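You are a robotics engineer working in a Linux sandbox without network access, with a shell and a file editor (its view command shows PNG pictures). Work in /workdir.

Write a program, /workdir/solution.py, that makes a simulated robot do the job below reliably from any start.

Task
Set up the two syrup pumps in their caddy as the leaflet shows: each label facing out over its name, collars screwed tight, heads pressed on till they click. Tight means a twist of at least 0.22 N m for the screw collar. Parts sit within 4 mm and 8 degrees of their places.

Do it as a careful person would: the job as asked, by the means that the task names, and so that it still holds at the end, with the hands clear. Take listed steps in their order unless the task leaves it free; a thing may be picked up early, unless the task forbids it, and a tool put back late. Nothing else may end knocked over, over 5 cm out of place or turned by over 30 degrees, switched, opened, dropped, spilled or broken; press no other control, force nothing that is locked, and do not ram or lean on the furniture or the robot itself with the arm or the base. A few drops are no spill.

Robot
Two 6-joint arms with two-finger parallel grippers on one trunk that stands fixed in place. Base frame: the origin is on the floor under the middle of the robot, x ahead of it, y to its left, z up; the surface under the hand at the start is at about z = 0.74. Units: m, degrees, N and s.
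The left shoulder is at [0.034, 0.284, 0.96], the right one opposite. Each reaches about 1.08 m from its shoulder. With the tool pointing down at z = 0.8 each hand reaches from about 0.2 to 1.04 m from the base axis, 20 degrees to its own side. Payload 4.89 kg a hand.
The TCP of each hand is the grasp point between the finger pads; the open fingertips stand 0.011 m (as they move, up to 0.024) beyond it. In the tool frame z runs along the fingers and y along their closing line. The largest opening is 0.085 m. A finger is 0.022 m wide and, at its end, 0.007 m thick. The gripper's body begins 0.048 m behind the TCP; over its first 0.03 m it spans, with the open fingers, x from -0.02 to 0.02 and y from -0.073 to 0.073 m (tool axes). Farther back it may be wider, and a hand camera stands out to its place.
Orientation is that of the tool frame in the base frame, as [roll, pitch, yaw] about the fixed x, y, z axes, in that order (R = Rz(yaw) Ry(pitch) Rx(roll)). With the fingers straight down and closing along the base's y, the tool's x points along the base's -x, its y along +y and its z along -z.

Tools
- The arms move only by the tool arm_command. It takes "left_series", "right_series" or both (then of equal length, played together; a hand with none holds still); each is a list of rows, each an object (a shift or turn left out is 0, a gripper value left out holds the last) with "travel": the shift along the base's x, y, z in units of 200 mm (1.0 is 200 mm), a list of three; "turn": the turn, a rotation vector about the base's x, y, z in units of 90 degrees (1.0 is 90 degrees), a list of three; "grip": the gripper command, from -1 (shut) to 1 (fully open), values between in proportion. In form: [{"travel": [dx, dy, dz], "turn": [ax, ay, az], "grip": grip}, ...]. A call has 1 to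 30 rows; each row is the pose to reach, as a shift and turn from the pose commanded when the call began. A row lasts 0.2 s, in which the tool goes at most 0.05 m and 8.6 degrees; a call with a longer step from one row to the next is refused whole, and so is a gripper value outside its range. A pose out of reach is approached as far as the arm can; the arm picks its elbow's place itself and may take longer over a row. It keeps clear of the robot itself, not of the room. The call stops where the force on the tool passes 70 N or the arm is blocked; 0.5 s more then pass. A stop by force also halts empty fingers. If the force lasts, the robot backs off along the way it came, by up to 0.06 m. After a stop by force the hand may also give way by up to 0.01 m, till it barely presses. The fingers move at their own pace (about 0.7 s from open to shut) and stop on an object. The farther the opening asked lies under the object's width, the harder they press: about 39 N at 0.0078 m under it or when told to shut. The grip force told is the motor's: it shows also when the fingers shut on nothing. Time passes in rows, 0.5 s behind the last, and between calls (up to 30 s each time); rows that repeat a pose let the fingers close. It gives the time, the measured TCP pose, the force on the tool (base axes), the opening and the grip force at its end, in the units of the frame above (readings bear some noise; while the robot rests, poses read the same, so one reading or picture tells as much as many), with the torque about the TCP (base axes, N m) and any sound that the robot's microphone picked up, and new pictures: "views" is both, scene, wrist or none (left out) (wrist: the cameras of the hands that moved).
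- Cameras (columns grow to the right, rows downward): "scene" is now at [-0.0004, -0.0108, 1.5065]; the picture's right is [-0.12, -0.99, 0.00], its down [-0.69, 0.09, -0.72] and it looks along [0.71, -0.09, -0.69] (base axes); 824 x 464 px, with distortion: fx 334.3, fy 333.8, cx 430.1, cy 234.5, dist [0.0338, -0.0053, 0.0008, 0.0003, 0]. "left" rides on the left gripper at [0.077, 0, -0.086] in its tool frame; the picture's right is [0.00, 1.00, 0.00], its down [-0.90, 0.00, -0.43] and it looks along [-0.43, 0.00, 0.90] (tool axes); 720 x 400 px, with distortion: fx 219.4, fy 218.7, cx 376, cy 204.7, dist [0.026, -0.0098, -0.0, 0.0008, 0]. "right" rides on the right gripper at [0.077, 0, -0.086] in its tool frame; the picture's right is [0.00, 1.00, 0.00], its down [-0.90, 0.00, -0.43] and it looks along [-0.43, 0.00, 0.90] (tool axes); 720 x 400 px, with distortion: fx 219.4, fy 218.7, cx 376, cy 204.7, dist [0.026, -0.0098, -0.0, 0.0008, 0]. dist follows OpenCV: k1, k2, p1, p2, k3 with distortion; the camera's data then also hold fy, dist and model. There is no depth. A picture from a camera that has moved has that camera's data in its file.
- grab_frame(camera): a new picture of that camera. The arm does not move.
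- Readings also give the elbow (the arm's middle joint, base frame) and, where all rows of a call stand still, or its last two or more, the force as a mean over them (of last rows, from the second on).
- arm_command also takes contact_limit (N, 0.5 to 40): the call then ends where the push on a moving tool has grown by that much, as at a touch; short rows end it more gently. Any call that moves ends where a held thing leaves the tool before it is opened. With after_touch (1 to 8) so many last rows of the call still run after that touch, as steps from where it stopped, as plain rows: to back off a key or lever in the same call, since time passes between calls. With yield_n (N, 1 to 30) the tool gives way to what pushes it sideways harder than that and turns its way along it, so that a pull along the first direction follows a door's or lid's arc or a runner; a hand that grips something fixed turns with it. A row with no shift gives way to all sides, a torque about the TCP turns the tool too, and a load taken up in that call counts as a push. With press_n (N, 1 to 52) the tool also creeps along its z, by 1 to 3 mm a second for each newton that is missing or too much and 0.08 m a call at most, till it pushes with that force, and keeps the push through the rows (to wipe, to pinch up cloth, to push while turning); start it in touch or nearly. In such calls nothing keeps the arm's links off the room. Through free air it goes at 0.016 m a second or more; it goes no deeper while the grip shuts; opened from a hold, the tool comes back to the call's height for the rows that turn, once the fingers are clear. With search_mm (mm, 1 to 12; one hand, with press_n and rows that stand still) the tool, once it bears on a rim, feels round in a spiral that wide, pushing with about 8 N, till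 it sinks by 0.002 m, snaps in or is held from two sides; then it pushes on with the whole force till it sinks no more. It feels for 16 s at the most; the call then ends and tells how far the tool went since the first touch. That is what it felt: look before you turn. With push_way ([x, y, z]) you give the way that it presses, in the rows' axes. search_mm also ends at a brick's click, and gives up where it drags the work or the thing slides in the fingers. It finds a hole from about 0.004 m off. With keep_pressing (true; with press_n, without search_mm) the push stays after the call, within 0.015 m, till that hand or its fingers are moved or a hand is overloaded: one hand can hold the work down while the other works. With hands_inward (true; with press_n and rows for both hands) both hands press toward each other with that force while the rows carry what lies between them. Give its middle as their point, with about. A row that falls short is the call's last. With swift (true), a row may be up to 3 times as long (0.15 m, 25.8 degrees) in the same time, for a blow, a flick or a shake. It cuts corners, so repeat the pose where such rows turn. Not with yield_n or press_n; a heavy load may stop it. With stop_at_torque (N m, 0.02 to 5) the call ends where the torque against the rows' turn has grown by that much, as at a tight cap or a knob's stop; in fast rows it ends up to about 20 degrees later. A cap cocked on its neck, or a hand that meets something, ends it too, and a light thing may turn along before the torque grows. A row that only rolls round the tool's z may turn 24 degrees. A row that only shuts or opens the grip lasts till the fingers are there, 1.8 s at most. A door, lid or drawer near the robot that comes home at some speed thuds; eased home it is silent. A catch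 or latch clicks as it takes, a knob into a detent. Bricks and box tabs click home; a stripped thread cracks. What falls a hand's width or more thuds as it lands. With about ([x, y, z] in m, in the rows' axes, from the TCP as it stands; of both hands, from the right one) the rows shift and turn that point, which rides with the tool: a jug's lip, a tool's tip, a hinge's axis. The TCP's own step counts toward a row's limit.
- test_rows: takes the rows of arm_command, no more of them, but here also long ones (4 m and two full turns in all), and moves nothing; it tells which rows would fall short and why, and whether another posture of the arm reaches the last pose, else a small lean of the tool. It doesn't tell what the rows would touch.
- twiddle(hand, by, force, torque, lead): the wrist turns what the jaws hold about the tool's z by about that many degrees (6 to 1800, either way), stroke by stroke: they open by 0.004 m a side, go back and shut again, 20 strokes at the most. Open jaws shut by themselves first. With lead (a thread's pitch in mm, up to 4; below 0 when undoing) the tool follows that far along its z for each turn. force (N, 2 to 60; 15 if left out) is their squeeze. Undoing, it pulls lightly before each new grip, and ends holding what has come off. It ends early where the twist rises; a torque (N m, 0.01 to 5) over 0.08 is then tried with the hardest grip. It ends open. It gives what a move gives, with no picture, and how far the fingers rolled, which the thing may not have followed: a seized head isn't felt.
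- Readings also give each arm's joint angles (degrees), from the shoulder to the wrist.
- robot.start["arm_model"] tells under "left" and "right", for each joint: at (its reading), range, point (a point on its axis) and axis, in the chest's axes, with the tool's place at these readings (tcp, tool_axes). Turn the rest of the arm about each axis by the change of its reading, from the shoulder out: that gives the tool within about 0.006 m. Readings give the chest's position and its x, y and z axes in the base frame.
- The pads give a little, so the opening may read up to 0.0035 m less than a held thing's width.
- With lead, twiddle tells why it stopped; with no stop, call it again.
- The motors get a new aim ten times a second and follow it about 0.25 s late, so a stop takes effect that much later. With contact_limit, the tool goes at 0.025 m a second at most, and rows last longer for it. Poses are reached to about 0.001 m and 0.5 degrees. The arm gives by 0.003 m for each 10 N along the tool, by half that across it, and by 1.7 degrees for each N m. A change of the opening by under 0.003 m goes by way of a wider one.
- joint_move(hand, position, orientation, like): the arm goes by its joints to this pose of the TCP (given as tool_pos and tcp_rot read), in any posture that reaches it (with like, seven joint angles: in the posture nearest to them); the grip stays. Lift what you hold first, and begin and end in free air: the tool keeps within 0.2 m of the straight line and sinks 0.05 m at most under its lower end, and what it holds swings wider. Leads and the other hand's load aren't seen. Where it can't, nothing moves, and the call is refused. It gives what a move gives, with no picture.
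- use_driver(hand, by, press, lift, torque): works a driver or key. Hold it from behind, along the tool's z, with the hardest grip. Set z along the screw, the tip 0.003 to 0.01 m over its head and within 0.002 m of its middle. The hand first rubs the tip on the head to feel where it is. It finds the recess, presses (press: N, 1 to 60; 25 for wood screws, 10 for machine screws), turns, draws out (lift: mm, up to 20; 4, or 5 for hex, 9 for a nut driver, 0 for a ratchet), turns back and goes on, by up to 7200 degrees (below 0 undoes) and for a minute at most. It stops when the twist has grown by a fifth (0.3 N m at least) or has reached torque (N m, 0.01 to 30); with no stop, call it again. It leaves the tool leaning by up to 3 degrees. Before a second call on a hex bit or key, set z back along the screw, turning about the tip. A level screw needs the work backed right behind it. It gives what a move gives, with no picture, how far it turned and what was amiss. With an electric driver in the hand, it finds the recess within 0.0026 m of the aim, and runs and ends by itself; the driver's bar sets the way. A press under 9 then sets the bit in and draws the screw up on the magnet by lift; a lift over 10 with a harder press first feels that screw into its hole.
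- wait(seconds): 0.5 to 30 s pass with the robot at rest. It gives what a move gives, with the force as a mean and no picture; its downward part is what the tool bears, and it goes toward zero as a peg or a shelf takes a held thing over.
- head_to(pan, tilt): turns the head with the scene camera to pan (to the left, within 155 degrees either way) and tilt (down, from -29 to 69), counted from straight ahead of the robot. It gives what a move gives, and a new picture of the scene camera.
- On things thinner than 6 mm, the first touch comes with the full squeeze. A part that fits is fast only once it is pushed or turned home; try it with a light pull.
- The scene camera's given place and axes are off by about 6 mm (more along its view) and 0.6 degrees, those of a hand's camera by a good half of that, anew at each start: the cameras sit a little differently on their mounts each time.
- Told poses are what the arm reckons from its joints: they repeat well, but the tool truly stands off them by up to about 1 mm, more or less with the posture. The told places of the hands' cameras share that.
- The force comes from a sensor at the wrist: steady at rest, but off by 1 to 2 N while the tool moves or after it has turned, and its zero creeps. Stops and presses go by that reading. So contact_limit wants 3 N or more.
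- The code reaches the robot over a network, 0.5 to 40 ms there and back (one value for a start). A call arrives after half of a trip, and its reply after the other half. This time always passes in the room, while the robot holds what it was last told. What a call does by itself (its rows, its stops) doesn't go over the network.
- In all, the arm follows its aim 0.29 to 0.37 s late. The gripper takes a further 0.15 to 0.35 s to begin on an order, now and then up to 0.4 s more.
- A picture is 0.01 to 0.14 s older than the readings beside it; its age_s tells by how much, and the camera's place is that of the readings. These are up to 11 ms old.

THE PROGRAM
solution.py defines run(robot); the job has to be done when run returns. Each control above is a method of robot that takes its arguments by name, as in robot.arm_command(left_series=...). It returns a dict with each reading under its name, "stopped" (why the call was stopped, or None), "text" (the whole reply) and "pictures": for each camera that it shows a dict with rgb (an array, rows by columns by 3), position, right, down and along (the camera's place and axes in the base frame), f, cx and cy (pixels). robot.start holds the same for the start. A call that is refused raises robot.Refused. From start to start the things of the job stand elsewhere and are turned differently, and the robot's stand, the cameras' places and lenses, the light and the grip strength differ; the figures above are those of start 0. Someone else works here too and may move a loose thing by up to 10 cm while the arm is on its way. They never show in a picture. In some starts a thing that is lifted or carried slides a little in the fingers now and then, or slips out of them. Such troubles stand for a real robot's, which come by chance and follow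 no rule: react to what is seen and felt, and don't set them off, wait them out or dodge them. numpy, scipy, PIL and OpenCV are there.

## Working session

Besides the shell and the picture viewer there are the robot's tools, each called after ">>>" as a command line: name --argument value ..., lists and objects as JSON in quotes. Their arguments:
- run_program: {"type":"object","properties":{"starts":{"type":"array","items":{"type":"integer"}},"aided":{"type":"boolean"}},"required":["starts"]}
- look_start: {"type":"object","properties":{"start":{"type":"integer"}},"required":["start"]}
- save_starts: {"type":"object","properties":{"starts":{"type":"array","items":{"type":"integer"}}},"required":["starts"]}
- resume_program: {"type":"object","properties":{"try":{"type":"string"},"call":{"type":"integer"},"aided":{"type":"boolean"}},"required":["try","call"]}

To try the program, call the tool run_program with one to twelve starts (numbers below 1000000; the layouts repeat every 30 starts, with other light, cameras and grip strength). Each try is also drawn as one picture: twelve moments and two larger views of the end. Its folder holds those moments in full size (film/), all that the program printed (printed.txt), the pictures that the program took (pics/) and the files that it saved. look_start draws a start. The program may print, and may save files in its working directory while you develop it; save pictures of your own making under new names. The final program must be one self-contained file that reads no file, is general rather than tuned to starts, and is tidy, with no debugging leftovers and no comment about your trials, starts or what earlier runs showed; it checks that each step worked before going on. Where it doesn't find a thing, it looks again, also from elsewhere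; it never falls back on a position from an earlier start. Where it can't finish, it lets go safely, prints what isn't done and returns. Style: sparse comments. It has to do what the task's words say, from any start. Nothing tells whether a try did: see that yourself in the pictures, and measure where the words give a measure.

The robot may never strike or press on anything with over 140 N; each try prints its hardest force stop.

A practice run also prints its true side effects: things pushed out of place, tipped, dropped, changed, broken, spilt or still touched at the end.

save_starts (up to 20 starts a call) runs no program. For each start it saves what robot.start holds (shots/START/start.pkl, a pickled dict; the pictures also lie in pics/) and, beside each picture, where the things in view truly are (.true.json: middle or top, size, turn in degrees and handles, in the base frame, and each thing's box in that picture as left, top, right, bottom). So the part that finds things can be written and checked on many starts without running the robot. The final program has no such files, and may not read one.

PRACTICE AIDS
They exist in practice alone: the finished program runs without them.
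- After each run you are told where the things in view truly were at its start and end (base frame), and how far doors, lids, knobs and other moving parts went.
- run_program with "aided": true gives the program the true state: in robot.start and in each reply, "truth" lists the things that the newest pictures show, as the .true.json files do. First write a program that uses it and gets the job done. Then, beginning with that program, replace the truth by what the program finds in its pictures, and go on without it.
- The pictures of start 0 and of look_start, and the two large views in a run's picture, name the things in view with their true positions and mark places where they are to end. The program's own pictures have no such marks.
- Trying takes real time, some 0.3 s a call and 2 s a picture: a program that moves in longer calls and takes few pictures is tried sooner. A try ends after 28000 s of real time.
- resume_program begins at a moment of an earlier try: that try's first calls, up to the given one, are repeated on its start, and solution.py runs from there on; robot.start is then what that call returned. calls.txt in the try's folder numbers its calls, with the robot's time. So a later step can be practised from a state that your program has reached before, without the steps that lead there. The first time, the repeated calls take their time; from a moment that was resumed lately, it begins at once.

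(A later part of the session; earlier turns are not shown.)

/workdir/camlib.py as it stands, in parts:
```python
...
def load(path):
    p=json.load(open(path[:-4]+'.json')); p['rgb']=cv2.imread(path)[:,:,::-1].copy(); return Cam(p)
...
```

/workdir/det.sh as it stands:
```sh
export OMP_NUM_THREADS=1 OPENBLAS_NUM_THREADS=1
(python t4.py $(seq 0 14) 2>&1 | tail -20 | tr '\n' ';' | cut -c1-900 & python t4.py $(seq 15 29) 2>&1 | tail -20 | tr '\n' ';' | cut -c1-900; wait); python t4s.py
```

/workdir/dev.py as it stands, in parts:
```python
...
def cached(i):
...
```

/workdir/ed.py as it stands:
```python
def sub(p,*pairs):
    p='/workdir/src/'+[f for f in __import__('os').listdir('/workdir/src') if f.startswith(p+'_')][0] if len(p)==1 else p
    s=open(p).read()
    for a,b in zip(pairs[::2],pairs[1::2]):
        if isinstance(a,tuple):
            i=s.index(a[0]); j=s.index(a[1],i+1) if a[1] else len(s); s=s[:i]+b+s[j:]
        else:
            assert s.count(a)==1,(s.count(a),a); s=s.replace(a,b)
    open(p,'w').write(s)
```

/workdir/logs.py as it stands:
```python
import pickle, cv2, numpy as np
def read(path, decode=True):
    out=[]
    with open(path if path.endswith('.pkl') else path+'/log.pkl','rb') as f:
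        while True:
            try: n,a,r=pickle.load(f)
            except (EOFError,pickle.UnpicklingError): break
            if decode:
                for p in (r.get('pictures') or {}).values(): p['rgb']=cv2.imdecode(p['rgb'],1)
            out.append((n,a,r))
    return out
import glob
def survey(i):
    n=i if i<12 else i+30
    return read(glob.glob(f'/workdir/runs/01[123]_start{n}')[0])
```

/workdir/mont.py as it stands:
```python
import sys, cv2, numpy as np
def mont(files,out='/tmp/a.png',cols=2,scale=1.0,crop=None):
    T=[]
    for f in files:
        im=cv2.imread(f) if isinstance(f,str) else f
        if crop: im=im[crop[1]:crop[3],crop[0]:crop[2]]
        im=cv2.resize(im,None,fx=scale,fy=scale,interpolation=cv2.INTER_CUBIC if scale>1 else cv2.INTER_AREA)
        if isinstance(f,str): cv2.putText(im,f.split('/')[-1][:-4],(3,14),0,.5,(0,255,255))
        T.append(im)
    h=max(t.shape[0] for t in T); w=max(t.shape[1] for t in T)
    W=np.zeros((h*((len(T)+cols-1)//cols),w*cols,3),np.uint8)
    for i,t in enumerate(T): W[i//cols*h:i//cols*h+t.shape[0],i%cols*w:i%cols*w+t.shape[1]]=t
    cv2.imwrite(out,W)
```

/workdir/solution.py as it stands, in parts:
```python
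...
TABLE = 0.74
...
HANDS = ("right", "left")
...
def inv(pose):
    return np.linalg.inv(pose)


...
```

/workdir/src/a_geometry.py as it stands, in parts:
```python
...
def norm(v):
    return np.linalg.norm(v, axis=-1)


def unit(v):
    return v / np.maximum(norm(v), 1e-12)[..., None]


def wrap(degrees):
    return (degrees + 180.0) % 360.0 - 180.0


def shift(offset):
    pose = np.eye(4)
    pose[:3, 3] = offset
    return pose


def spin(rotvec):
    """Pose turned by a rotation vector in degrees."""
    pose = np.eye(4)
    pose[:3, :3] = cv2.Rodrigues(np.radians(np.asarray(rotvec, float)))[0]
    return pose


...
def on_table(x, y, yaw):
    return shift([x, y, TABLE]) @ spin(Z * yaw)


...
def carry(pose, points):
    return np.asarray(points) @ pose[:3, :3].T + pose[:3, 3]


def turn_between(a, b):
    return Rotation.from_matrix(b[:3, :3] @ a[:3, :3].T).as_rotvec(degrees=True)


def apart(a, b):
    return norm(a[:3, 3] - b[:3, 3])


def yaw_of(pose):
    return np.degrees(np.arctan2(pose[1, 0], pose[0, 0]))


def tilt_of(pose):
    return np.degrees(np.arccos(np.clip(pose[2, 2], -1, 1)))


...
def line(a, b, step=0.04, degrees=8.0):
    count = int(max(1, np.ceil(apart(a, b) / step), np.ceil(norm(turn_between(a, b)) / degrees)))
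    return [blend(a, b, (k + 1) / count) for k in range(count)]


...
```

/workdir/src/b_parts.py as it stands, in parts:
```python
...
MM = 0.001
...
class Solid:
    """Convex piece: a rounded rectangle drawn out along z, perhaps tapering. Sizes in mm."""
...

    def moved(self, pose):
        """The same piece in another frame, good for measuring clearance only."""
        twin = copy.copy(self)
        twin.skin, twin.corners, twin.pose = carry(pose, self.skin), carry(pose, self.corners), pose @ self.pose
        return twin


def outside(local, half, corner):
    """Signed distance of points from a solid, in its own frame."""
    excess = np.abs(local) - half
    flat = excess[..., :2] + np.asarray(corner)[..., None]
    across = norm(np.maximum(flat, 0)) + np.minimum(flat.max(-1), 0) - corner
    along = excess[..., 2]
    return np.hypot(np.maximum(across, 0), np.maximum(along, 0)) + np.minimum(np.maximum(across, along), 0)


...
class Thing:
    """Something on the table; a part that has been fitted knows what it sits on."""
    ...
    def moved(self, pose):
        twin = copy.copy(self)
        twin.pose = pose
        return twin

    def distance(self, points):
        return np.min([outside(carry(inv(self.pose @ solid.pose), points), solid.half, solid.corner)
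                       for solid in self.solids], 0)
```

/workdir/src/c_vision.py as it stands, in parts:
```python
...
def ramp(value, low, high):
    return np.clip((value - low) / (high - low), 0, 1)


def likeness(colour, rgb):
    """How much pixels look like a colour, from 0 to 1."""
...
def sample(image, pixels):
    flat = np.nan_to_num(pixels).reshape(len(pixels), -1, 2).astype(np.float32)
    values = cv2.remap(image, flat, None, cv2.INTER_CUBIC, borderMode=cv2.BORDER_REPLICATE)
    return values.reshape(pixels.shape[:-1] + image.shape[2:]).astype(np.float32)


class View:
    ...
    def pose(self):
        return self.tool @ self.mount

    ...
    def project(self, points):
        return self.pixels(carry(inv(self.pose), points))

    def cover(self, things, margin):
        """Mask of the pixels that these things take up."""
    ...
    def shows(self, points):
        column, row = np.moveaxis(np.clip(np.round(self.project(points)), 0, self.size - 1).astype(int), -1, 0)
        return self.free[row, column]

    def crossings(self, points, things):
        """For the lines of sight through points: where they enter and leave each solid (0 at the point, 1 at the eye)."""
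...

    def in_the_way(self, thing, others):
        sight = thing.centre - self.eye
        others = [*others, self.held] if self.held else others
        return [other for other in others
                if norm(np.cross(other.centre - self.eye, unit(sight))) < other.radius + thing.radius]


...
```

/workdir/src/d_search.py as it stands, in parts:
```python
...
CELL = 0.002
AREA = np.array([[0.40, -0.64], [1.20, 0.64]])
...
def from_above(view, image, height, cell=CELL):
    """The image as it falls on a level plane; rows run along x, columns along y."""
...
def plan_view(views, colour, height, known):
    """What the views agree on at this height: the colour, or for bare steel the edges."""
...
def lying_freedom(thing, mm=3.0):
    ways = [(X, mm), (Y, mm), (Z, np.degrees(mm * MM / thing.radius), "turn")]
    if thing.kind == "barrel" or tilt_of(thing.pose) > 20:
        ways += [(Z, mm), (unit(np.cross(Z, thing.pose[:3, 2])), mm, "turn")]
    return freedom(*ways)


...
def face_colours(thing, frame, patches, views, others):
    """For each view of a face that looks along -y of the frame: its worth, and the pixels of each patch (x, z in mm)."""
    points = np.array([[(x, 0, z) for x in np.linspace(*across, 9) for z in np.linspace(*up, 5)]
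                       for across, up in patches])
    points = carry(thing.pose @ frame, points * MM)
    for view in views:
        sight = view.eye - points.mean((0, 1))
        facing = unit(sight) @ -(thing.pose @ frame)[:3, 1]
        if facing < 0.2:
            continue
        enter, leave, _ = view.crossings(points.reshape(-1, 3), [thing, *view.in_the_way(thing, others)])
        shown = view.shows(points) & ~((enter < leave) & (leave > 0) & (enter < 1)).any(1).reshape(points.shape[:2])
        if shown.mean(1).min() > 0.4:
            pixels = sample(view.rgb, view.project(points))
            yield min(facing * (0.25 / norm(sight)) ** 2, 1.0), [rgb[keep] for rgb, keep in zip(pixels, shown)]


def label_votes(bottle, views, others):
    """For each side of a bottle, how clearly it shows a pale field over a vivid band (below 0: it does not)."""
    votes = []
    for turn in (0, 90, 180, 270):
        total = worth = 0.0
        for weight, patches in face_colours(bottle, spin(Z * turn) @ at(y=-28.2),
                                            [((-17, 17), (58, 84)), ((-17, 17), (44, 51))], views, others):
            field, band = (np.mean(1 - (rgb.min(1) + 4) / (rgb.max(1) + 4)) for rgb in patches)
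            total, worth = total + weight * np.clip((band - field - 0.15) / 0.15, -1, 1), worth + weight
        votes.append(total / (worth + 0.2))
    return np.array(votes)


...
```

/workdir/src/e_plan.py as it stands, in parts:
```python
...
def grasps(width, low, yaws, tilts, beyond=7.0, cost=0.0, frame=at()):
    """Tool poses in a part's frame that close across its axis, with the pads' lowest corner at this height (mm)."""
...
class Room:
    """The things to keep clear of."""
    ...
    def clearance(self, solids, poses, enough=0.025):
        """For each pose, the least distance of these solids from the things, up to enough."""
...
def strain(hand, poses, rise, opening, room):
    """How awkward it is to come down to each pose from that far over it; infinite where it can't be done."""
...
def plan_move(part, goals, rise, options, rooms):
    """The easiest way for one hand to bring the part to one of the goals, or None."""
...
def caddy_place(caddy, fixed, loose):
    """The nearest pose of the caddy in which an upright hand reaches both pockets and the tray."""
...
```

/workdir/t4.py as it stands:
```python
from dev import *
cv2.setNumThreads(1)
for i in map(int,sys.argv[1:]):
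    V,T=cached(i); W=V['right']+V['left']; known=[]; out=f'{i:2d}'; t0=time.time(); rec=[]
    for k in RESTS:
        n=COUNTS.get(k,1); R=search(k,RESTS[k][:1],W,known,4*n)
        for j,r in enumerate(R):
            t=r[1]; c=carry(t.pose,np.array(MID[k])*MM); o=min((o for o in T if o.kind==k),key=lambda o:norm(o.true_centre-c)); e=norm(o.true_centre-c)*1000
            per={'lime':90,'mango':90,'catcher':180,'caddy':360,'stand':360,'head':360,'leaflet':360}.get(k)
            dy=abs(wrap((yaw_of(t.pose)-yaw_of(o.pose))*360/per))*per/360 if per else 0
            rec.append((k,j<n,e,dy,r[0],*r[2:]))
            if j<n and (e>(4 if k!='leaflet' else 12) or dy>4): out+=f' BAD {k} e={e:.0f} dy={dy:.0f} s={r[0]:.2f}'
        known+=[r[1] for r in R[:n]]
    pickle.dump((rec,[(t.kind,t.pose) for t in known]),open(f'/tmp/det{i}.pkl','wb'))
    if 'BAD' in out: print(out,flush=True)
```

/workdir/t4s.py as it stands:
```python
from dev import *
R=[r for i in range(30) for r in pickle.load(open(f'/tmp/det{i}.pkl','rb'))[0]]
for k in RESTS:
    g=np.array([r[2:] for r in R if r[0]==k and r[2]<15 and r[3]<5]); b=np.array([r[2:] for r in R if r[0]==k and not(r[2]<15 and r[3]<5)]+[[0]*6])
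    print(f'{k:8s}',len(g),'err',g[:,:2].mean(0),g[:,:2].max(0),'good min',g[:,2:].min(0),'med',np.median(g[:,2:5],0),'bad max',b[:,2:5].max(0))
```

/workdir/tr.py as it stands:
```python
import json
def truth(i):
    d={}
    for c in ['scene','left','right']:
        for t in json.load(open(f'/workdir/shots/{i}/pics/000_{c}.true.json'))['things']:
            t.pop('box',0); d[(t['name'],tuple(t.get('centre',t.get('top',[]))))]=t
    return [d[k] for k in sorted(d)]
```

```bash
cd /workdir && export OMP_NUM_THREADS=1 OPENBLAS_NUM_THREADS=1 && python - <<'E'
from ed import sub
sub('d','[("ivory", 9), ("ivory", 12), ("steel", 9)]','[("ivory", 10), ("pale", 10), ("steel", 9)]',
'''    return ((total - count * usual) / (count + 0.5)).astype(np.float32)
''','''    plan = ((total - count * usual) / (count + 0.5)).astype(np.float32)
    if colour in ("ivory", "pale"):
        # Glare on the table is pale too, but wider than a part.
        plan[0] = cv2.morphologyEx(plan[0], cv2.MORPH_TOPHAT, np.ones((19, 19), np.uint8))
    return plan
''')
sub('c','''    if colour == "white":
        return ramp(least''','''    if colour in ("white", "pale"):
        return ramp(least''')
E
cat >> src/d_search.py <<'E'


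def table_edge(views, known):
    """Where the coloured floor ends and the table begins, along x."""
    rows = plan_view(views, "vivid", TABLE, known)[0, :, 200:-200].mean(1)
    return AREA[0, 0] + CELL * np.argmax(np.cumsum(rows[:130] - 0.25 - np.median(rows[130:])))


def clutter(views, known, edge, cell=0.006):
    """Boxes round the coloured things that are no part of the job."""
    layers = [(view, likeness("vivid", cv2.GaussianBlur(view.rgb, (0, 0), 1.5).astype(np.float32)),
               view.free & ~view.cover(known, 4)) for view in views]
    x, y = np.meshgrid(*(low + cell * np.arange(round((high - low) / cell)) for low, high in AREA.T), indexing="ij")
    tops = np.zeros(x.shape)
    for height in np.arange(0.01, 0.13, 0.01):
        total = count = 0
        for view, vivid, free in layers:
            shown = from_above(view, free, TABLE + height, cell) > 0.99
            total, count = total + from_above(view, vivid, TABLE + height, cell) * shown, count + shown
        rooted = ndimage.maximum_filter(tops, 5) > height - 0.035
        tops[(total > 0.7 * count) & (count > 2) & rooted & (x > edge + 0.01)] = height
    boxes = []
    labels, count = ndimage.label(ndimage.binary_opening(tops > 0, np.ones((2, 2))))
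    blocks = labels * 10000 + x // 0.042 * 100 + y // 0.042
    for block in np.unique(blocks[labels > 0]):
        cells = (blocks == block) & (labels > 0)
        middle, size, yaw = cv2.minAreaRect(np.float32(np.c_[x[cells], y[cells]] / MM))
        boxes.append(Thing("clutter", on_table(*np.multiply(middle, MM), yaw),
                           [Solid("glass", size[0] + 14, size[1] + 14, 0, tops[cells].max() / MM + 5)]))
    return boxes
E
cat > u4.py <<'E'
from dev import *
ims=[]
for i in map(int,sys.argv[1:]):
    V,T=cached(i); W=V['right']+V['left']; K=[Thing(k,p) for k,p in pickle.load(open(f'/tmp/det{i}.pkl','rb'))[1]]
    t0=time.time(); e=table_edge(W,K); B=clutter(W,K,e); print(i,round(e,3),len(B),round(time.time()-t0,1),end='; ')
    S=[];
    for v in W:
        a=np.dstack([from_above(v,v.rgb[...,c],TABLE+.02) for c in (2,1,0)]); a[from_above(v,v.free,TABLE+.02)<.99]=np.nan; S.append(a)
    import warnings; warnings.simplefilter('ignore')
    im=np.nan_to_num(np.nanmedian(S,0)).astype(np.uint8)
    for b in B:
        c=(carry(b.pose,b.solids[0].corners)[:4,:2]-AREA[0])/CELL; cv2.polylines(im,[c[:,::-1].astype(np.int32)],True,(0,255,int(min(255,b.solids[0].half[2]*4000))))
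    cv2.line(im,(0,int((e-.4)/CELL)),(640,int((e-.4)/CELL)),(255,0,0))
    ims.append(im[::-1,::-1].copy())
mont(ims,cols=3,scale=.8)
E
rm -f /tmp/a.png; python u4.py 0 3 6 9 13 15 17 27 29
```

```text
0 0.608 112 1.0; 3 0.558 99 1.0; 6 0.46 104 1.0; 9 0.56 104 1.1; 13 0.56 95 0.8; 15 0.56 94 1.0; 17 0.558 102 0.9; 27 0.51 103 0.8; 29 0.56 98 1.0; 
```

View /tmp/a.png

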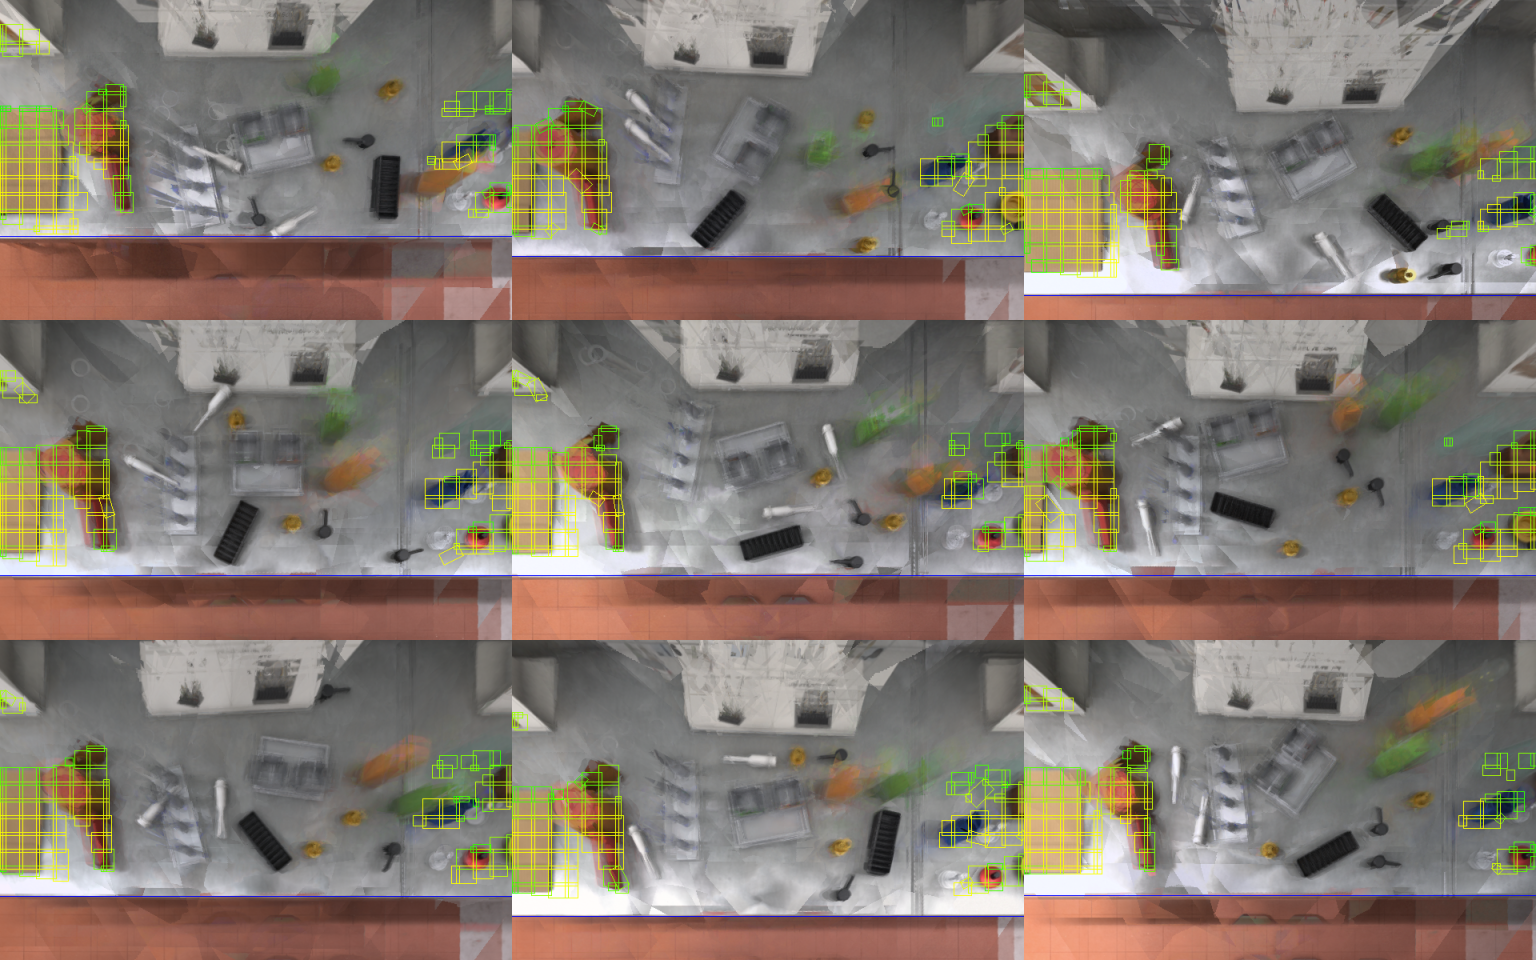

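```bash
cd /workdir && export OMP_NUM_THREADS=1 OPENBLAS_NUM_THREADS=1 && python - <<'E'
from ed import sub
sub('d','''    tops = np.zeros(x.shape)
''','''    room = np.min([thing.distance(np.dstack([x, y, 0 * x + TABLE + 0.01])) for thing in known], 0)
    open_table = (x > edge + 0.01) & (np.abs(y) < 0.53) & (room > 0.015)
    tops = np.zeros(x.shape)
''','''(total > 0.7 * count) & (count > 2) & rooted & (x > edge + 0.01)]''','''(total > 0.75 * count) & (count > 2) & rooted & open_table]''',
'''    labels, count = ndimage.label(ndimage.binary_opening(tops > 0, np.ones((2, 2))))
    blocks = labels * 10000 + x // 0.042 * 100 + y // 0.042
''','''    labels = ndimage.label(ndimage.binary_opening(tops > 0.015, np.ones((2, 2))))[0]
    blocks = labels * 10000 + x // 0.055 * 100 + y // 0.055
''')
E
bash det.sh
```

```text
leaflet  30 err [1.67 0.28] [3.64 0.86] good min [  0.33   0.26   0.39 468.88] med [0.38 0.32 0.48] bad max [0.19 0.19 0.22]
stand    30 err [0.62 0.27] [1.49 0.63] good min [   0.49    0.46    0.52 1340.32] med [0.6  0.57 0.65] bad max [0.45 0.48 0.53]
caddy    30 err [1.17 0.27] [1.82 0.65] good min [   0.51    0.51    0.49 2785.79] med [0.62 0.64 0.6 ] bad max [0.51 0.61 0.46]
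lime     30 err [0.86 0.36] [1.92 1.82] good min [  0.39   0.57   0.26 128.31] med [0.47 0.65 0.36] bad max [0.08 0.16 0.05]
mango    30 err [1.04 0.33] [2.19 0.99] good min [  0.39   0.51   0.31 125.01] med [0.51 0.64 0.43] bad max [0.33 0.54 0.47]
catcher  30 err [0.95 0.25] [1.87 0.6 ] good min [  0.45   0.41   0.48 312.05] med [0.62 0.63 0.62] bad max [0.27 0.4  0.23]
plunger  60 err [0.7 0. ] [2.27 0.  ] good min [ 0.5   0.44  0.57 45.04] med [0.6  0.55 0.73] bad max [0.2  0.41 0.19]
collar   60 err [0.82 0.  ] [1.74 0.  ] good min [  0.48   0.53   0.44 106.2 ] med [0.58 0.59 0.6 ] bad max [0.28 0.47 0.21]
head     60 err [0.62 0.29] [1.51 0.98] good min [  0.45   0.35   0.57 118.85] med [0.61 0.52 0.73] bad max [0.44 0.4  0.57]
barrel   60 err [0.99 0.  ] [2.43 0.  ] good min [  0.28   0.23   0.32 191.75] med [0.37 0.32 0.46] bad max [0.26 0.31 0.53]
```

```bash
cd /workdir && export OMP_NUM_THREADS=1 OPENBLAS_NUM_THREADS=1 && cat > u5.py <<'E'
from dev import *
for i in map(int,sys.argv[1:]):
    V,T=cached(i); W=V['right']+V['left']; K=[Thing(k,p) for k,p in pickle.load(open(f'/tmp/det{i}.pkl','rb'))[1]]
    for t in K:
        if t.kind in POCKETS:
            tr=next(o for o in T if o.kind==t.kind); t.pose=t.pose@spin(Z*90*round(wrap(yaw_of(tr.pose)-yaw_of(t.pose))/90))
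    e=table_edge(W,K); B=clutter(W,K,e)
    pickle.dump((e,[(t.kind,t.pose) for t in K],[(b.pose,b.solids[0].half*2000) for b in B]),open(f'/tmp/world{i}.pkl','wb')); print(i,round(e,3),len(B),end='; ')
E
python u5.py $(seq 0 14) & python u5.py $(seq 15 29); wait
cat >> dev.py <<'E'
def world(i):
    e,K,B=pickle.load(open(f'/tmp/world{i}.pkl','rb'))
    return e,[Thing(k,p) for k,p in K],[Thing('clutter',p,[Solid('glass',s[0],s[1],0,s[2])]) for p,s in B]
E
cat > u6.py <<'E'
from dev import *
for i in map(int,sys.argv[1:]):
    e,K,B=world(i); one=lambda k: next(t for t in K if t.kind==k); caddy=one('caddy'); t0=time.time(); out=f'{i:2d}'
    P=caddy_place(caddy,[t for t in K if t.kind in('stand','leaflet')]+B,[t for t in K if t.kind in FITTINGS])
    if P is not None:
        out+=f' DRAG {apart(P,caddy.pose)*1000:.0f}/{turn_between(caddy.pose,P)[2]:.0f}'+''.join('!'+t.kind for t in K if t is not caddy and Room([t]).clearance(caddy.solids[:1],P[None])[0]<.008); caddy.pose=P
    for k,b in [('catcher',None),('lime',None),('mango',None)]+[(k,b) for k in('barrel','plunger','collar','head') for b in POCKETS]:
        F=FITTINGS[k]; seat=one(b).pose@at(z=F.height) if b else caddy.pose@POCKETS.get(k,TRAY)
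        best=None
        for p in [t for t in K if t.kind==k and not t.support]:
            R=Room([t for t in K if t is not p]+B)
            m=plan_move(p,[seat@spin(Z*a) for a in F.turns],F.depth*MM+.015,GRASPS[k],{h:R for h in HANDS})
            if m and(not best or m.cost<best[0].cost): best=m,p
        if best: m,p=best; out+=f' {k[:3]}:{m.hand[0]}{m.cost:.1f}/{180-tilt_of(m.grasp.pose):.0f}'
        else: out+=f' {k.upper()}-NONE'
        p.pose=seat; p.support=caddy
    print(out,f'{time.time()-t0:.0f}s',flush=True)
E
echo; python u6.py $(seq 0 14) & python u6.py $(seq 15 29); wait
```

```text
15 0.56 24; 16 0.51 31; 17 0.558 25; 18 0.51 33; 19 0.51 24; 20 0.51 25; 21 0.46 34; 22 0.51 29; 23 0.51 23; 24 0.46 31; 25 0.46 26; 26 0.56 23; 27 0.51 28; 28 0.56 26; 29 0.56 29; 0 0.608 35; 1 0.51 23; 2 0.512 31; 3 0.558 25; 4 0.56 24; 5 0.51 30; 6 0.46 34; 7 0.51 24; 8 0.56 27; 9 0.56 32; 10 0.51 24; 11 0.51 30; 12 0.51 24; 13 0.56 23; 14 0.51 22; 
15 DRAG 100/-25 cat:r2.3/0 LIME-NONE man:r0.5/15 BARREL-NONE BARREL-NONE plu:l0.4/15 plu:r0.4/15 col:l0.7/0 col:r0.3/0 hea:r0.4/15 hea:r0.3/15 3s
 0 DRAG 44/25 cat:r3.7/0 lim:r0.6/30 man:r0.3/15 bar:r0.8/45 BARREL-NONE plu:r0.3/0 plu:r0.5/15 col:r0.2/0 col:r1.1/15 hea:r0.2/0 hea:r0.6/15 4s
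16 cat:r1.6/0 lim:r0.3/15 man:r0.0/0 bar:l2.7/75 BARREL-NONE plu:r0.5/15 plu:r0.3/0 col:r0.8/0 col:r0.2/0 hea:r0.3/15 hea:r0.1/0 3s
 1 CATCHER-NONE lim:r0.1/0 man:l0.1/0 bar:r0.4/45 BARREL-NONE plu:l0.3/0 plu:l0.3/0 col:r0.2/0 col:l1.1/15 hea:r0.0/0 hea:r0.6/30 3s
 2 DRAG 15/0 cat:r1.6/0 lim:r0.0/0 man:r0.3/15 bar:l0.4/45 BARREL-NONE plu:l0.3/0 plu:l0.5/15 col:r0.2/0 col:l0.4/0 hea:r0.1/0 hea:r1.3/15 3s
 3 DRAG 30/-25 cat:l1.5/0 lim:r0.1/0 man:r0.1/0 BARREL-NONE BARREL-NONE plu:l0.5/15 plu:l0.3/0 col:r0.2/0 col:r0.2/0 hea:r0.3/15 hea:r0.1/0 6s
17 DRAG 30/0 cat:r1.6/0 LIME-NONE man:r0.0/0 bar:l1.6/75 BARREL-NONE plu:r0.3/0 plu:r0.5/15 col:r0.2/0 col:r0.2/0 hea:r0.1/0 HEAD-NONE 17s
 4 DRAG 44/0 cat:l1.5/0 lim:r0.0/0 MANGO-NONE bar:l0.4/45 BARREL-NONE plu:l0.3/0 plu:l0.3/0 col:r0.2/0 col:r1.1/15 hea:l0.1/0 hea:r0.6/15 10s
18 cat:r1.5/0 lim:r0.0/0 man:r0.1/0 bar:l0.4/45 bar:r2.0/75 plu:r0.3/0 plu:r0.4/15 col:r0.2/0 col:r0.2/0 hea:r0.1/0 hea:r0.1/0 3s
 5 cat:r1.6/0 lim:r0.0/0 man:r0.2/0 bar:l1.7/75 BARREL-NONE plu:r0.3/0 plu:r0.4/15 col:r0.2/0 col:r0.5/0 hea:r0.0/0 hea:r0.3/15 3s
19 DRAG 30/-12!barrel cat:r1.6/0 lim:r0.1/0 man:r0.0/0 bar:r0.4/45 BARREL-NONE plu:r0.4/15 plu:l0.4/15 col:r0.3/0 col:r0.4/0 hea:r0.3/15 hea:r0.0/0 4s
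 6 cat:r1.6/0 lim:r0.0/0 man:r0.0/0 bar:r0.4/45 BARREL-NONE plu:r0.3/0 plu:r0.3/0 col:r0.2/0 col:r0.2/0 hea:r0.1/0 hea:r0.1/0 2s
20 cat:r1.6/0 lim:r0.1/0 man:r0.3/15 bar:l2.8/75 BARREL-NONE plu:l0.5/15 plu:l0.3/0 col:r0.2/0 col:r0.2/0 hea:r0.2/0 hea:r0.1/0 3s
 7 cat:r1.5/0 lim:r0.1/0 man:r0.1/0 bar:l0.4/45 bar:l3.0/75 plu:l0.3/0 plu:l0.3/0 col:r0.2/0 col:l1.0/0 hea:r0.0/0 hea:r0.1/0 3s
 8 DRAG 15/25 cat:l1.5/0 lim:l0.0/0 man:r0.5/30 bar:l0.4/45 bar:l3.1/75 plu:l0.3/0 plu:l0.4/15 col:l0.2/0 col:l1.1/15 hea:r0.4/15 HEAD-NONE 2s
21 cat:r1.5/0 lim:r0.0/0 man:l0.0/0 bar:r1.7/75 bar:l2.9/75 plu:r0.3/0 plu:l0.4/0 col:r0.2/0 col:l0.6/0 hea:r0.1/0 hea:r0.3/15 4s
22 cat:r1.6/0 lim:r0.0/0 man:r0.3/15 bar:l0.4/45 bar:l2.3/75 plu:r0.3/0 plu:r0.4/15 col:r0.2/0 col:r0.9/0 hea:r0.1/0 hea:r0.3/15 3s
23 cat:r1.5/0 lim:l1.6/15 man:l0.3/15 bar:l0.4/45 BARREL-NONE plu:l0.3/0 plu:r0.3/0 col:r0.2/0 col:r0.2/0 hea:l0.1/0 hea:r0.1/0 3s
 9 DRAG 15/0 cat:r1.6/0 lim:r0.3/15 man:r0.2/0 BARREL-NONE BARREL-NONE plu:l0.4/15 plu:r0.4/15 col:l1.1/15 COLLAR-NONE hea:l0.3/15 hea:r0.5/0 12s
10 DRAG 0/25 cat:r1.5/0 lim:r0.1/0 man:r0.6/15 bar:l1.7/75 bar:l2.1/60 plu:r0.3/0 plu:r0.5/15 col:r0.2/0 col:r0.7/0 hea:r0.0/0 hea:l0.3/0 3s
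24 cat:r1.6/0 lim:r0.1/0 man:r0.1/0 bar:r0.4/45 bar:r3.0/60 plu:r0.3/0 plu:r0.3/0 col:r0.2/0 col:r0.2/0 hea:r0.0/0 hea:r0.1/0 11s
11 cat:r1.6/0 lim:r0.1/0 man:r0.0/0 bar:l0.4/45 BARREL-NONE plu:r0.3/0 plu:l0.3/0 col:r0.2/0 col:r0.2/0 hea:r0.1/0 hea:r0.1/0 4s
25 cat:r1.6/0 lim:r0.0/0 man:r0.0/0 bar:r0.5/45 bar:r0.7/45 plu:r0.3/0 plu:r0.3/0 col:r0.2/0 col:r0.2/0 hea:r0.1/0 hea:r0.1/0 4s
12 cat:r1.5/0 lim:r0.2/0 man:r0.1/0 bar:l3.7/75 BARREL-NONE plu:l0.3/0 plu:r0.3/0 col:r0.4/0 col:r0.2/0 hea:l0.1/0 hea:r0.1/0 3s
26 cat:r1.5/0 lim:r0.1/0 man:r0.4/15 bar:l0.4/45 bar:l4.0/75 plu:r0.3/0 plu:r0.5/15 col:r0.2/0 col:r0.6/0 hea:r0.1/0 hea:r0.3/15 3s
13 DRAG 30/0 cat:l1.5/0 lim:r0.2/0 man:r0.3/15 bar:r1.7/75 BARREL-NONE plu:l0.4/15 plu:l0.3/0 col:r0.3/0 col:r1.1/15 hea:r0.3/15 hea:l0.1/0 3s
27 cat:r1.6/0 lim:r0.1/0 man:r0.1/0 BARREL-NONE BARREL-NONE plu:l0.3/0 plu:l0.5/15 col:l0.2/0 col:r1.1/0 hea:l0.1/0 hea:r0.1/0 3s
14 DRAG 30/0 cat:r1.6/0 lim:r0.1/0 man:r0.1/0 bar:r0.4/45 BARREL-NONE plu:r0.3/0 plu:r0.5/15 col:r0.2/0 col:r0.4/0 hea:r0.1/0 hea:r0.3/15 3s
28 cat:r1.5/0 lim:r0.3/15 man:r0.2/0 bar:l0.7/45 BARREL-NONE plu:l0.3/0 plu:l0.4/15 col:r1.1/15 col:r1.5/30 hea:l0.1/0 hea:r0.2/0 3s
29 DRAG 44/-25 cat:r1.5/0 lim:r0.3/15 man:r0.5/15 bar:r0.4/45 BARREL-NONE plu:r0.4/15 plu:r0.4/15 col:r1.1/15 col:r1.1/15 hea:r0.3/15 hea:r0.6/15 2s
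```

```bash
cd /workdir && export OMP_NUM_THREADS=1 OPENBLAS_NUM_THREADS=1 && cat > u7.py <<'E'
from dev import *
TT=(30,45,60,75,90,105,-45,-60,-75,-90,-105)
print(TT)
for i in map(int,sys.argv[1:]):
    e,K,B=world(i); out=f'{i:2d}'
    for p in [t for t in K if t.kind=='barrel']:
        R=Room([t for t in K if t is not p and t.kind not in('lime','mango','catcher')]+B)
        a=p.pose[:3,2]; out+=f' | {carry(p.pose,[0,0,.128])} {np.degrees(np.arctan2(a[1],a[0])):4.0f} {tilt_of(p.pose):.0f} '
        for h in HANDS:
            for t in TT:
                G=np.array([g.pose for g in grasps(21,122.5,ALL_ROUND,[t])]); c=strain(h,p.pose@G,.045,.033,R).min()
                out+='.' if c==np.inf else str(int(c))
            out+=' '
    print(out,flush=True)
E
python u7.py $(seq 0 29)
```

```text
(30, 45, 60, 75, 90, 105, -45, -60, -75, -90, -105)
 0 | [ 0.61 -0.05  0.76]  121 84 00000000000 10000000000  | [0.78 0.04 0.76] -115 88 .........0. .........0. 
 1 | [ 0.64 -0.04  0.76]  -13 85 ........... ...........  | [0.55 0.24 0.76]  176 88 00000.10000 ......10000 
 2 | [0.52 0.07 0.75] -110 86 00000000000 00000000000  | [0.62 0.16 0.76]   81 91 ....10...10 ....10...10 
 3 | [0.97 0.34 0.76]   46 88 ........... ....1....00  | [0.89 0.35 0.76]   49 88 ........... ...21...200 
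 4 | [0.58 0.19 0.76] -151 84 .0001.00000 00000000000  | [0.89 0.33 0.76]  144 85 ........... ........... 
 5 | [0.67 0.23 0.76]   84 85 ...000....0 ...000....0  | [0.79 0.14 0.76] -153 83 ........... ........... 
 6 | [0.65 0.24 0.76]  161 85 ........... ...........  | [ 0.61 -0.1   0.76]   35 85 000000.0000 000000.0000 
 7 | [0.59 0.08 0.76] -110 86 00000000000 00000000000  | [0.77 0.32 0.76]  154 85 ........... ...10...200 
 8 | [0.8  0.38 0.76] -153 84 ........... ..211..2000  | [0.62 0.32 0.76]   76 84 ....00...00 .00000.1000 
 9 | [1.03 0.07 0.76]  -42 85 ........... ...........  | [0.85 0.31 0.76]   64 88 ........... ...2.....00 
10 | [0.9  0.19 0.76] -116 85 .0......... .00110.1110  | [0.61 0.29 0.76]   69 84 ....00....0 ...000....0 
11 | [0.53 0.09 0.76] -102 85 00000000000 00000000000  | [0.87 0.03 0.76]  -64 89 ........... ........... 
12 | [ 0.89 -0.03  0.75] -123 86 ...12...12. ....2....2.  | [0.92 0.16 0.76]   13 84 ........... ...200...00 
13 | [ 0.93 -0.15  0.76]   18 85 ....00...00 ...........  | [0.72 0.   0.76]   98 85 00000000000 .0000000000 
14 | [0.97 0.08 0.76]    0 85 ........... .....0....0  | [0.61 0.26 0.76]  173 85 00000.0000. ....1.00000 
15 | [0.95 0.25 0.75]  -70 86 ........... ...........  | [0.74 0.34 0.75]   10 87 ........... ....0....1. 
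16 | [0.95 0.23 0.76]   71 85 ........... ...000..000  | [0.8  0.22 0.76]  -81 85 ........... ........... 
17 | [0.84 0.09 0.76]   -1 86 ....00...00 ...000..100  | [0.74 0.28 0.76]  138 88 .........2. ...2.....11 
18 | [ 0.91 -0.18  0.76] -116 85 ..100..100. ...........  | [ 0.52 -0.15  0.76] -165 85 ......00000 00000000000 
19 | [0.77 0.1  0.76]  147 85 00000.0000. ..0000.0000  | [ 0.73 -0.11  0.76]  -34 93 ....00...00 ....00..... 
20 | [0.73 0.31 0.76]   10 85 ........... ...00......  | [0.63 0.22 0.76]   41 81 ....10..... ....10...10 
21 | [ 0.85 -0.18  0.75]  -44 89 ..0000...00 ...........  | [0.85 0.14 0.76]  -50 85 ........00. ...000..000 
22 | [0.62 0.04 0.75] -164 86 .0000010000 .0000010000  | [0.69 0.22 0.76] -162 85 ...02...01. ...012..001 
23 | [0.54 0.23 0.76]  117 85 .0000000000 00000000000  | [0.93 0.25 0.76]  -15 85 ........... ....00...00 
24 | [0.75 0.21 0.76]  177 85 00000.0000. ......00000  | [0.66 0.05 0.75] -163 88 ..23...120. ..120..120. 
25 | [0.88 0.08 0.76]  -84 86 00000.0000. ...000..000  | [0.61 0.22 0.76]  179 84 00000.0000. ......00000 
26 | [0.91 0.3  0.75]   30 85 ........... ...20...200  | [0.62 0.22 0.75] -144 86 ......0002. .0002.0002. 
27 | [0.73 0.34 0.76]   22 85 ........... ...........  | [ 0.9  -0.02  0.76]  -97 85 ..11...11.. ........... 
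28 | [0.95 0.15 0.76]    2 85 ........... ....00...10  | [0.64 0.23 0.76]  -90 85 00000.0000. 00000.0000. 
29 | [0.92 0.26 0.76]   -2 84 ........... ....00.....  | [0.7  0.2  0.75]  171 85 00000.0000. ......00001 
```

```bash
cd /workdir && export OMP_NUM_THREADS=1 OPENBLAS_NUM_THREADS=1 && cat >> dev.py <<'E'
COL=dict(caddy=(150,150,150),catcher=(30,30,30),lime=(0,200,0),mango=(0,140,255),barrel=(255,0,255),plunger=(255,0,0),collar=(0,200,220),head=(0,0,0),stand=(120,120,60),leaflet=(200,200,200),clutter=(0,0,220),hand=(0,120,0))
def plan_pic(things,label='',s=500):
    im=np.full((int(.72*s),int(1.04*s),3),255,np.uint8)
    for t in things:
        for so in t.solids:
            c=carry(t.pose,so.corners); u=np.c_[(.5-c[:,1])*s,(1.17-c[:,0])*s]
            cv2.polylines(im,[cv2.convexHull((u*8).astype(np.int32))],True,COL[t.kind],1,cv2.LINE_AA,3)
    cv2.putText(im,label,(3,16),0,.6,(0,0,0)); im[-1]=0; im[:,-1]=0; return im
E
rm -f /tmp/a.png; python - <<'E'
from dev import *
mont([plan_pic(sum(world(i)[1:],[]),str(i)) for i in (1,4,5,6,9,11,15,16,27)],cols=3)
E
```

```text
(no output)
```

View /tmp/a.png

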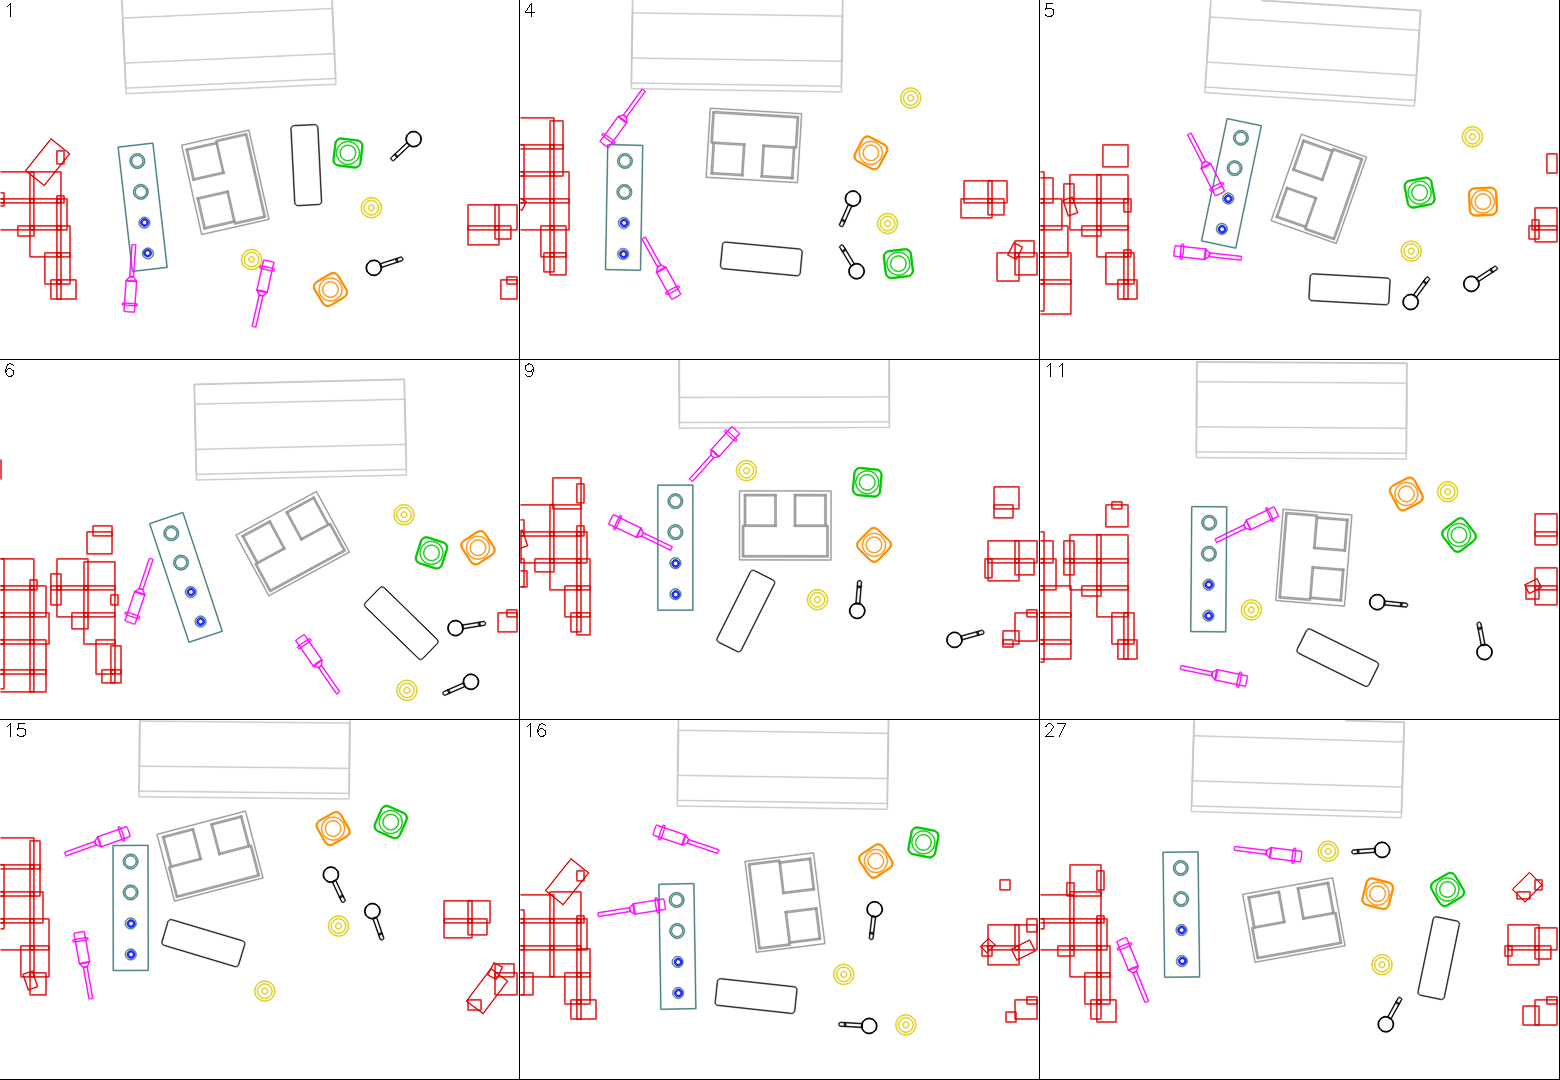

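```bash
cd /workdir && export OMP_NUM_THREADS=1 OPENBLAS_NUM_THREADS=1 && python - <<'E'
from ed import sub
sub('b',('    def moved(self, pose):\n        """The same piece','def outside'),'''    def moved(self, pose):
        twin = copy.copy(self)
        twin.skin, twin.corners, twin.pose = carry(pose, self.skin), carry(pose, self.corners), pose @ self.pose
        twin.normals, twin.edges = self.normals @ pose[:3, :3].T, self.edges @ pose[:3, :3].T
        twin.offsets = self.offsets + twin.normals @ pose[:3, 3]
        twin.edges[:, 0] += pose[:3, 3]
        return twin


''')
sub('c','''    def in_the_way(self, thing, others):''','''    def sees(self, points, thing, others):
        """Which of these points of the thing are in the picture and not hidden."""
        enter, leave, _ = self.crossings(points.reshape(-1, 3), [thing, *self.in_the_way(thing, others)])
        return self.shows(points) & ~((enter < leave) & (leave > 0) & (enter < 1)).any(1).reshape(points.shape[:-1])

    def in_the_way(self, thing, others):''')
sub('d',('        enter, leave, _ = view.crossings(points.reshape','        if shown.mean(1)'),'''        shown = view.sees(points, thing, others)
''','''def label_votes(''','''def colour_share(thing, view, others):
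    """How much of the thing's surface has its colour in the view, and how much of it is in sight."""
    solids = [solid for solid in thing.solids if solid.colour not in ("glass", "syrup", "hole")]
    points = carry(thing.pose, np.concatenate([solid.skin for solid in solids]))
    shown = view.sees(points + unit(view.eye - points) * MM, thing, others)
    like = likeness(solids[0].colour, sample(view.rgb, view.project(points)))
    return like @ shown / max(shown.sum(), 1), shown.mean()


def label_votes(''')
E
cat >> src/b_parts.py <<'E'


def as_one(things):
    first = things[0]
    return Thing(first.kind, first.pose,
                 [solid.moved(inv(first.pose) @ thing.pose) for thing in things for solid in thing.solids])
E
cat > u8.py <<'E'
from dev import *
rng=np.random.default_rng(0); R=[]
for i in map(int,sys.argv[2:]):
    V,T=cached(i); W=V['right']+V['left']; e,K,B=world(i)
    for t in K:
        if t.kind=='leaflet': continue
        O=[o for o in K if o is not t]
        for true in (1,0):
            for v in W:
                u=t if true else t.moved(shift(spin(Z*rng.uniform(0,360))[:3,0]*rng.uniform(.03,.1))@t.pose)
                if norm(v.eye-u.centre)>.40: continue
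                c,s=colour_share(u,v,O)
                if s<.1: continue
                _,q,n=fit(u,[v],O,lying_freedom(u,1.5),5); R.append((t.kind,true,c,s,q,n))
pickle.dump(R,open(f'/tmp/pres{sys.argv[1]}.pkl','wb'))
E
python u8.py 0 $(seq 0 14) & python u8.py 1 $(seq 15 29); wait
python - <<'E'
from dev import *
R=pickle.load(open('/tmp/pres0.pkl','rb'))+pickle.load(open('/tmp/pres1.pkl','rb'))
for k in list(RESTS)[1:]:
    for true in(1,0):
        a=np.array([r[2:] for r in R if r[:2]==(k,true)]); m=np.median(a[:,1]); a=a[a[:,1]>.2]
        p=(0,2,10,50) if true else (50,90,98,100)
        print(f'{k:8s}',true,len(a),'vis',m.round(2),'colour',np.percentile(a[:,0],p),'q',np.percentile(a[:,2],p),'prod',np.percentile(a[:,2]*a[:,0],p))
L=survey_log(0); print(L[-1][0],list(L[-1][2].keys()))
E
```

```text
stand    1 173 vis 0.38 colour [0.98 1.   1.   1.  ] q [0.54 0.58 0.61 0.71] prod [0.54 0.58 0.61 0.71]
stand    0 169 vis 0.38 colour [1. 1. 1. 1.] q [0.11 0.22 0.34 0.5 ] prod [0.11 0.22 0.33 0.5 ]
caddy    1 131 vis 0.48 colour [0.98 0.98 0.99 1.  ] q [0.4  0.44 0.51 0.64] prod [0.4  0.44 0.51 0.63]
caddy    0 122 vis 0.47 colour [1. 1. 1. 1.] q [0.12 0.21 0.31 0.34] prod [0.12 0.21 0.31 0.34]
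lime     1 120 vis 1.0 colour [0.12 0.23 0.74 0.84] q [0.04 0.19 0.32 0.42] prod [0.01 0.05 0.24 0.35]
lime     0 135 vis 1.0 colour [0.09 0.38 0.59 0.86] q [0.   0.04 0.08 0.12] prod [0.   0.01 0.03 0.05]
mango    1 123 vis 1.0 colour [0.01 0.37 0.65 0.86] q [0.14 0.19 0.33 0.5 ] prod [0.   0.11 0.24 0.42]
mango    0 116 vis 1.0 colour [0.04 0.43 0.58 0.93] q [0.   0.02 0.09 0.15] prod [0.   0.01 0.05 0.09]
catcher  1 108 vis 0.54 colour [0.48 0.61 0.67 0.84] q [0.39 0.48 0.53 0.66] prod [0.3  0.36 0.44 0.52]
catcher  0 113 vis 0.53 colour [0.35 0.58 0.69 0.84] q [0.03 0.18 0.32 0.45] prod [0.01 0.08 0.21 0.24]
plunger  1 275 vis 0.36 colour [0.08 0.21 0.46 0.78] q [0.36 0.56 0.66 0.8 ] prod [0.03 0.15 0.39 0.61]
plunger  0 283 vis 0.54 colour [0.   0.01 0.19 0.42] q [0.   0.   0.21 0.79] prod [0.   0.   0.02 0.33]
collar   1 180 vis 0.52 colour [0.27 0.42 0.58 0.71] q [0.36 0.43 0.5  0.64] prod [0.12 0.17 0.33 0.45]
collar   0 171 vis 0.52 colour [0.   0.05 0.16 0.24] q [0.   0.01 0.05 0.11] prod [0.   0.   0.   0.03]
head     1 158 vis 0.6 colour [0.3  0.36 0.48 0.79] q [0.48 0.54 0.65 0.75] prod [0.16 0.21 0.37 0.59]
head     0 159 vis 0.59 colour [0.11 0.45 0.68 0.93] q [0.01 0.07 0.15 0.35] prod [0.   0.02 0.08 0.16]
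barrel   1 171 vis 0.51 colour [0.3  0.46 0.54 0.7 ] q [0.14 0.2  0.4  0.56] prod [0.1  0.13 0.24 0.37]
barrel   0 172 vis 0.5 colour [0.46 0.84 0.99 1.  ] q [0.02 0.11 0.19 0.46] prod [0.01 0.07 0.15 0.28]
grab_frame ['stopped', 'text', 'taken', 'truth', 'pictures']
```

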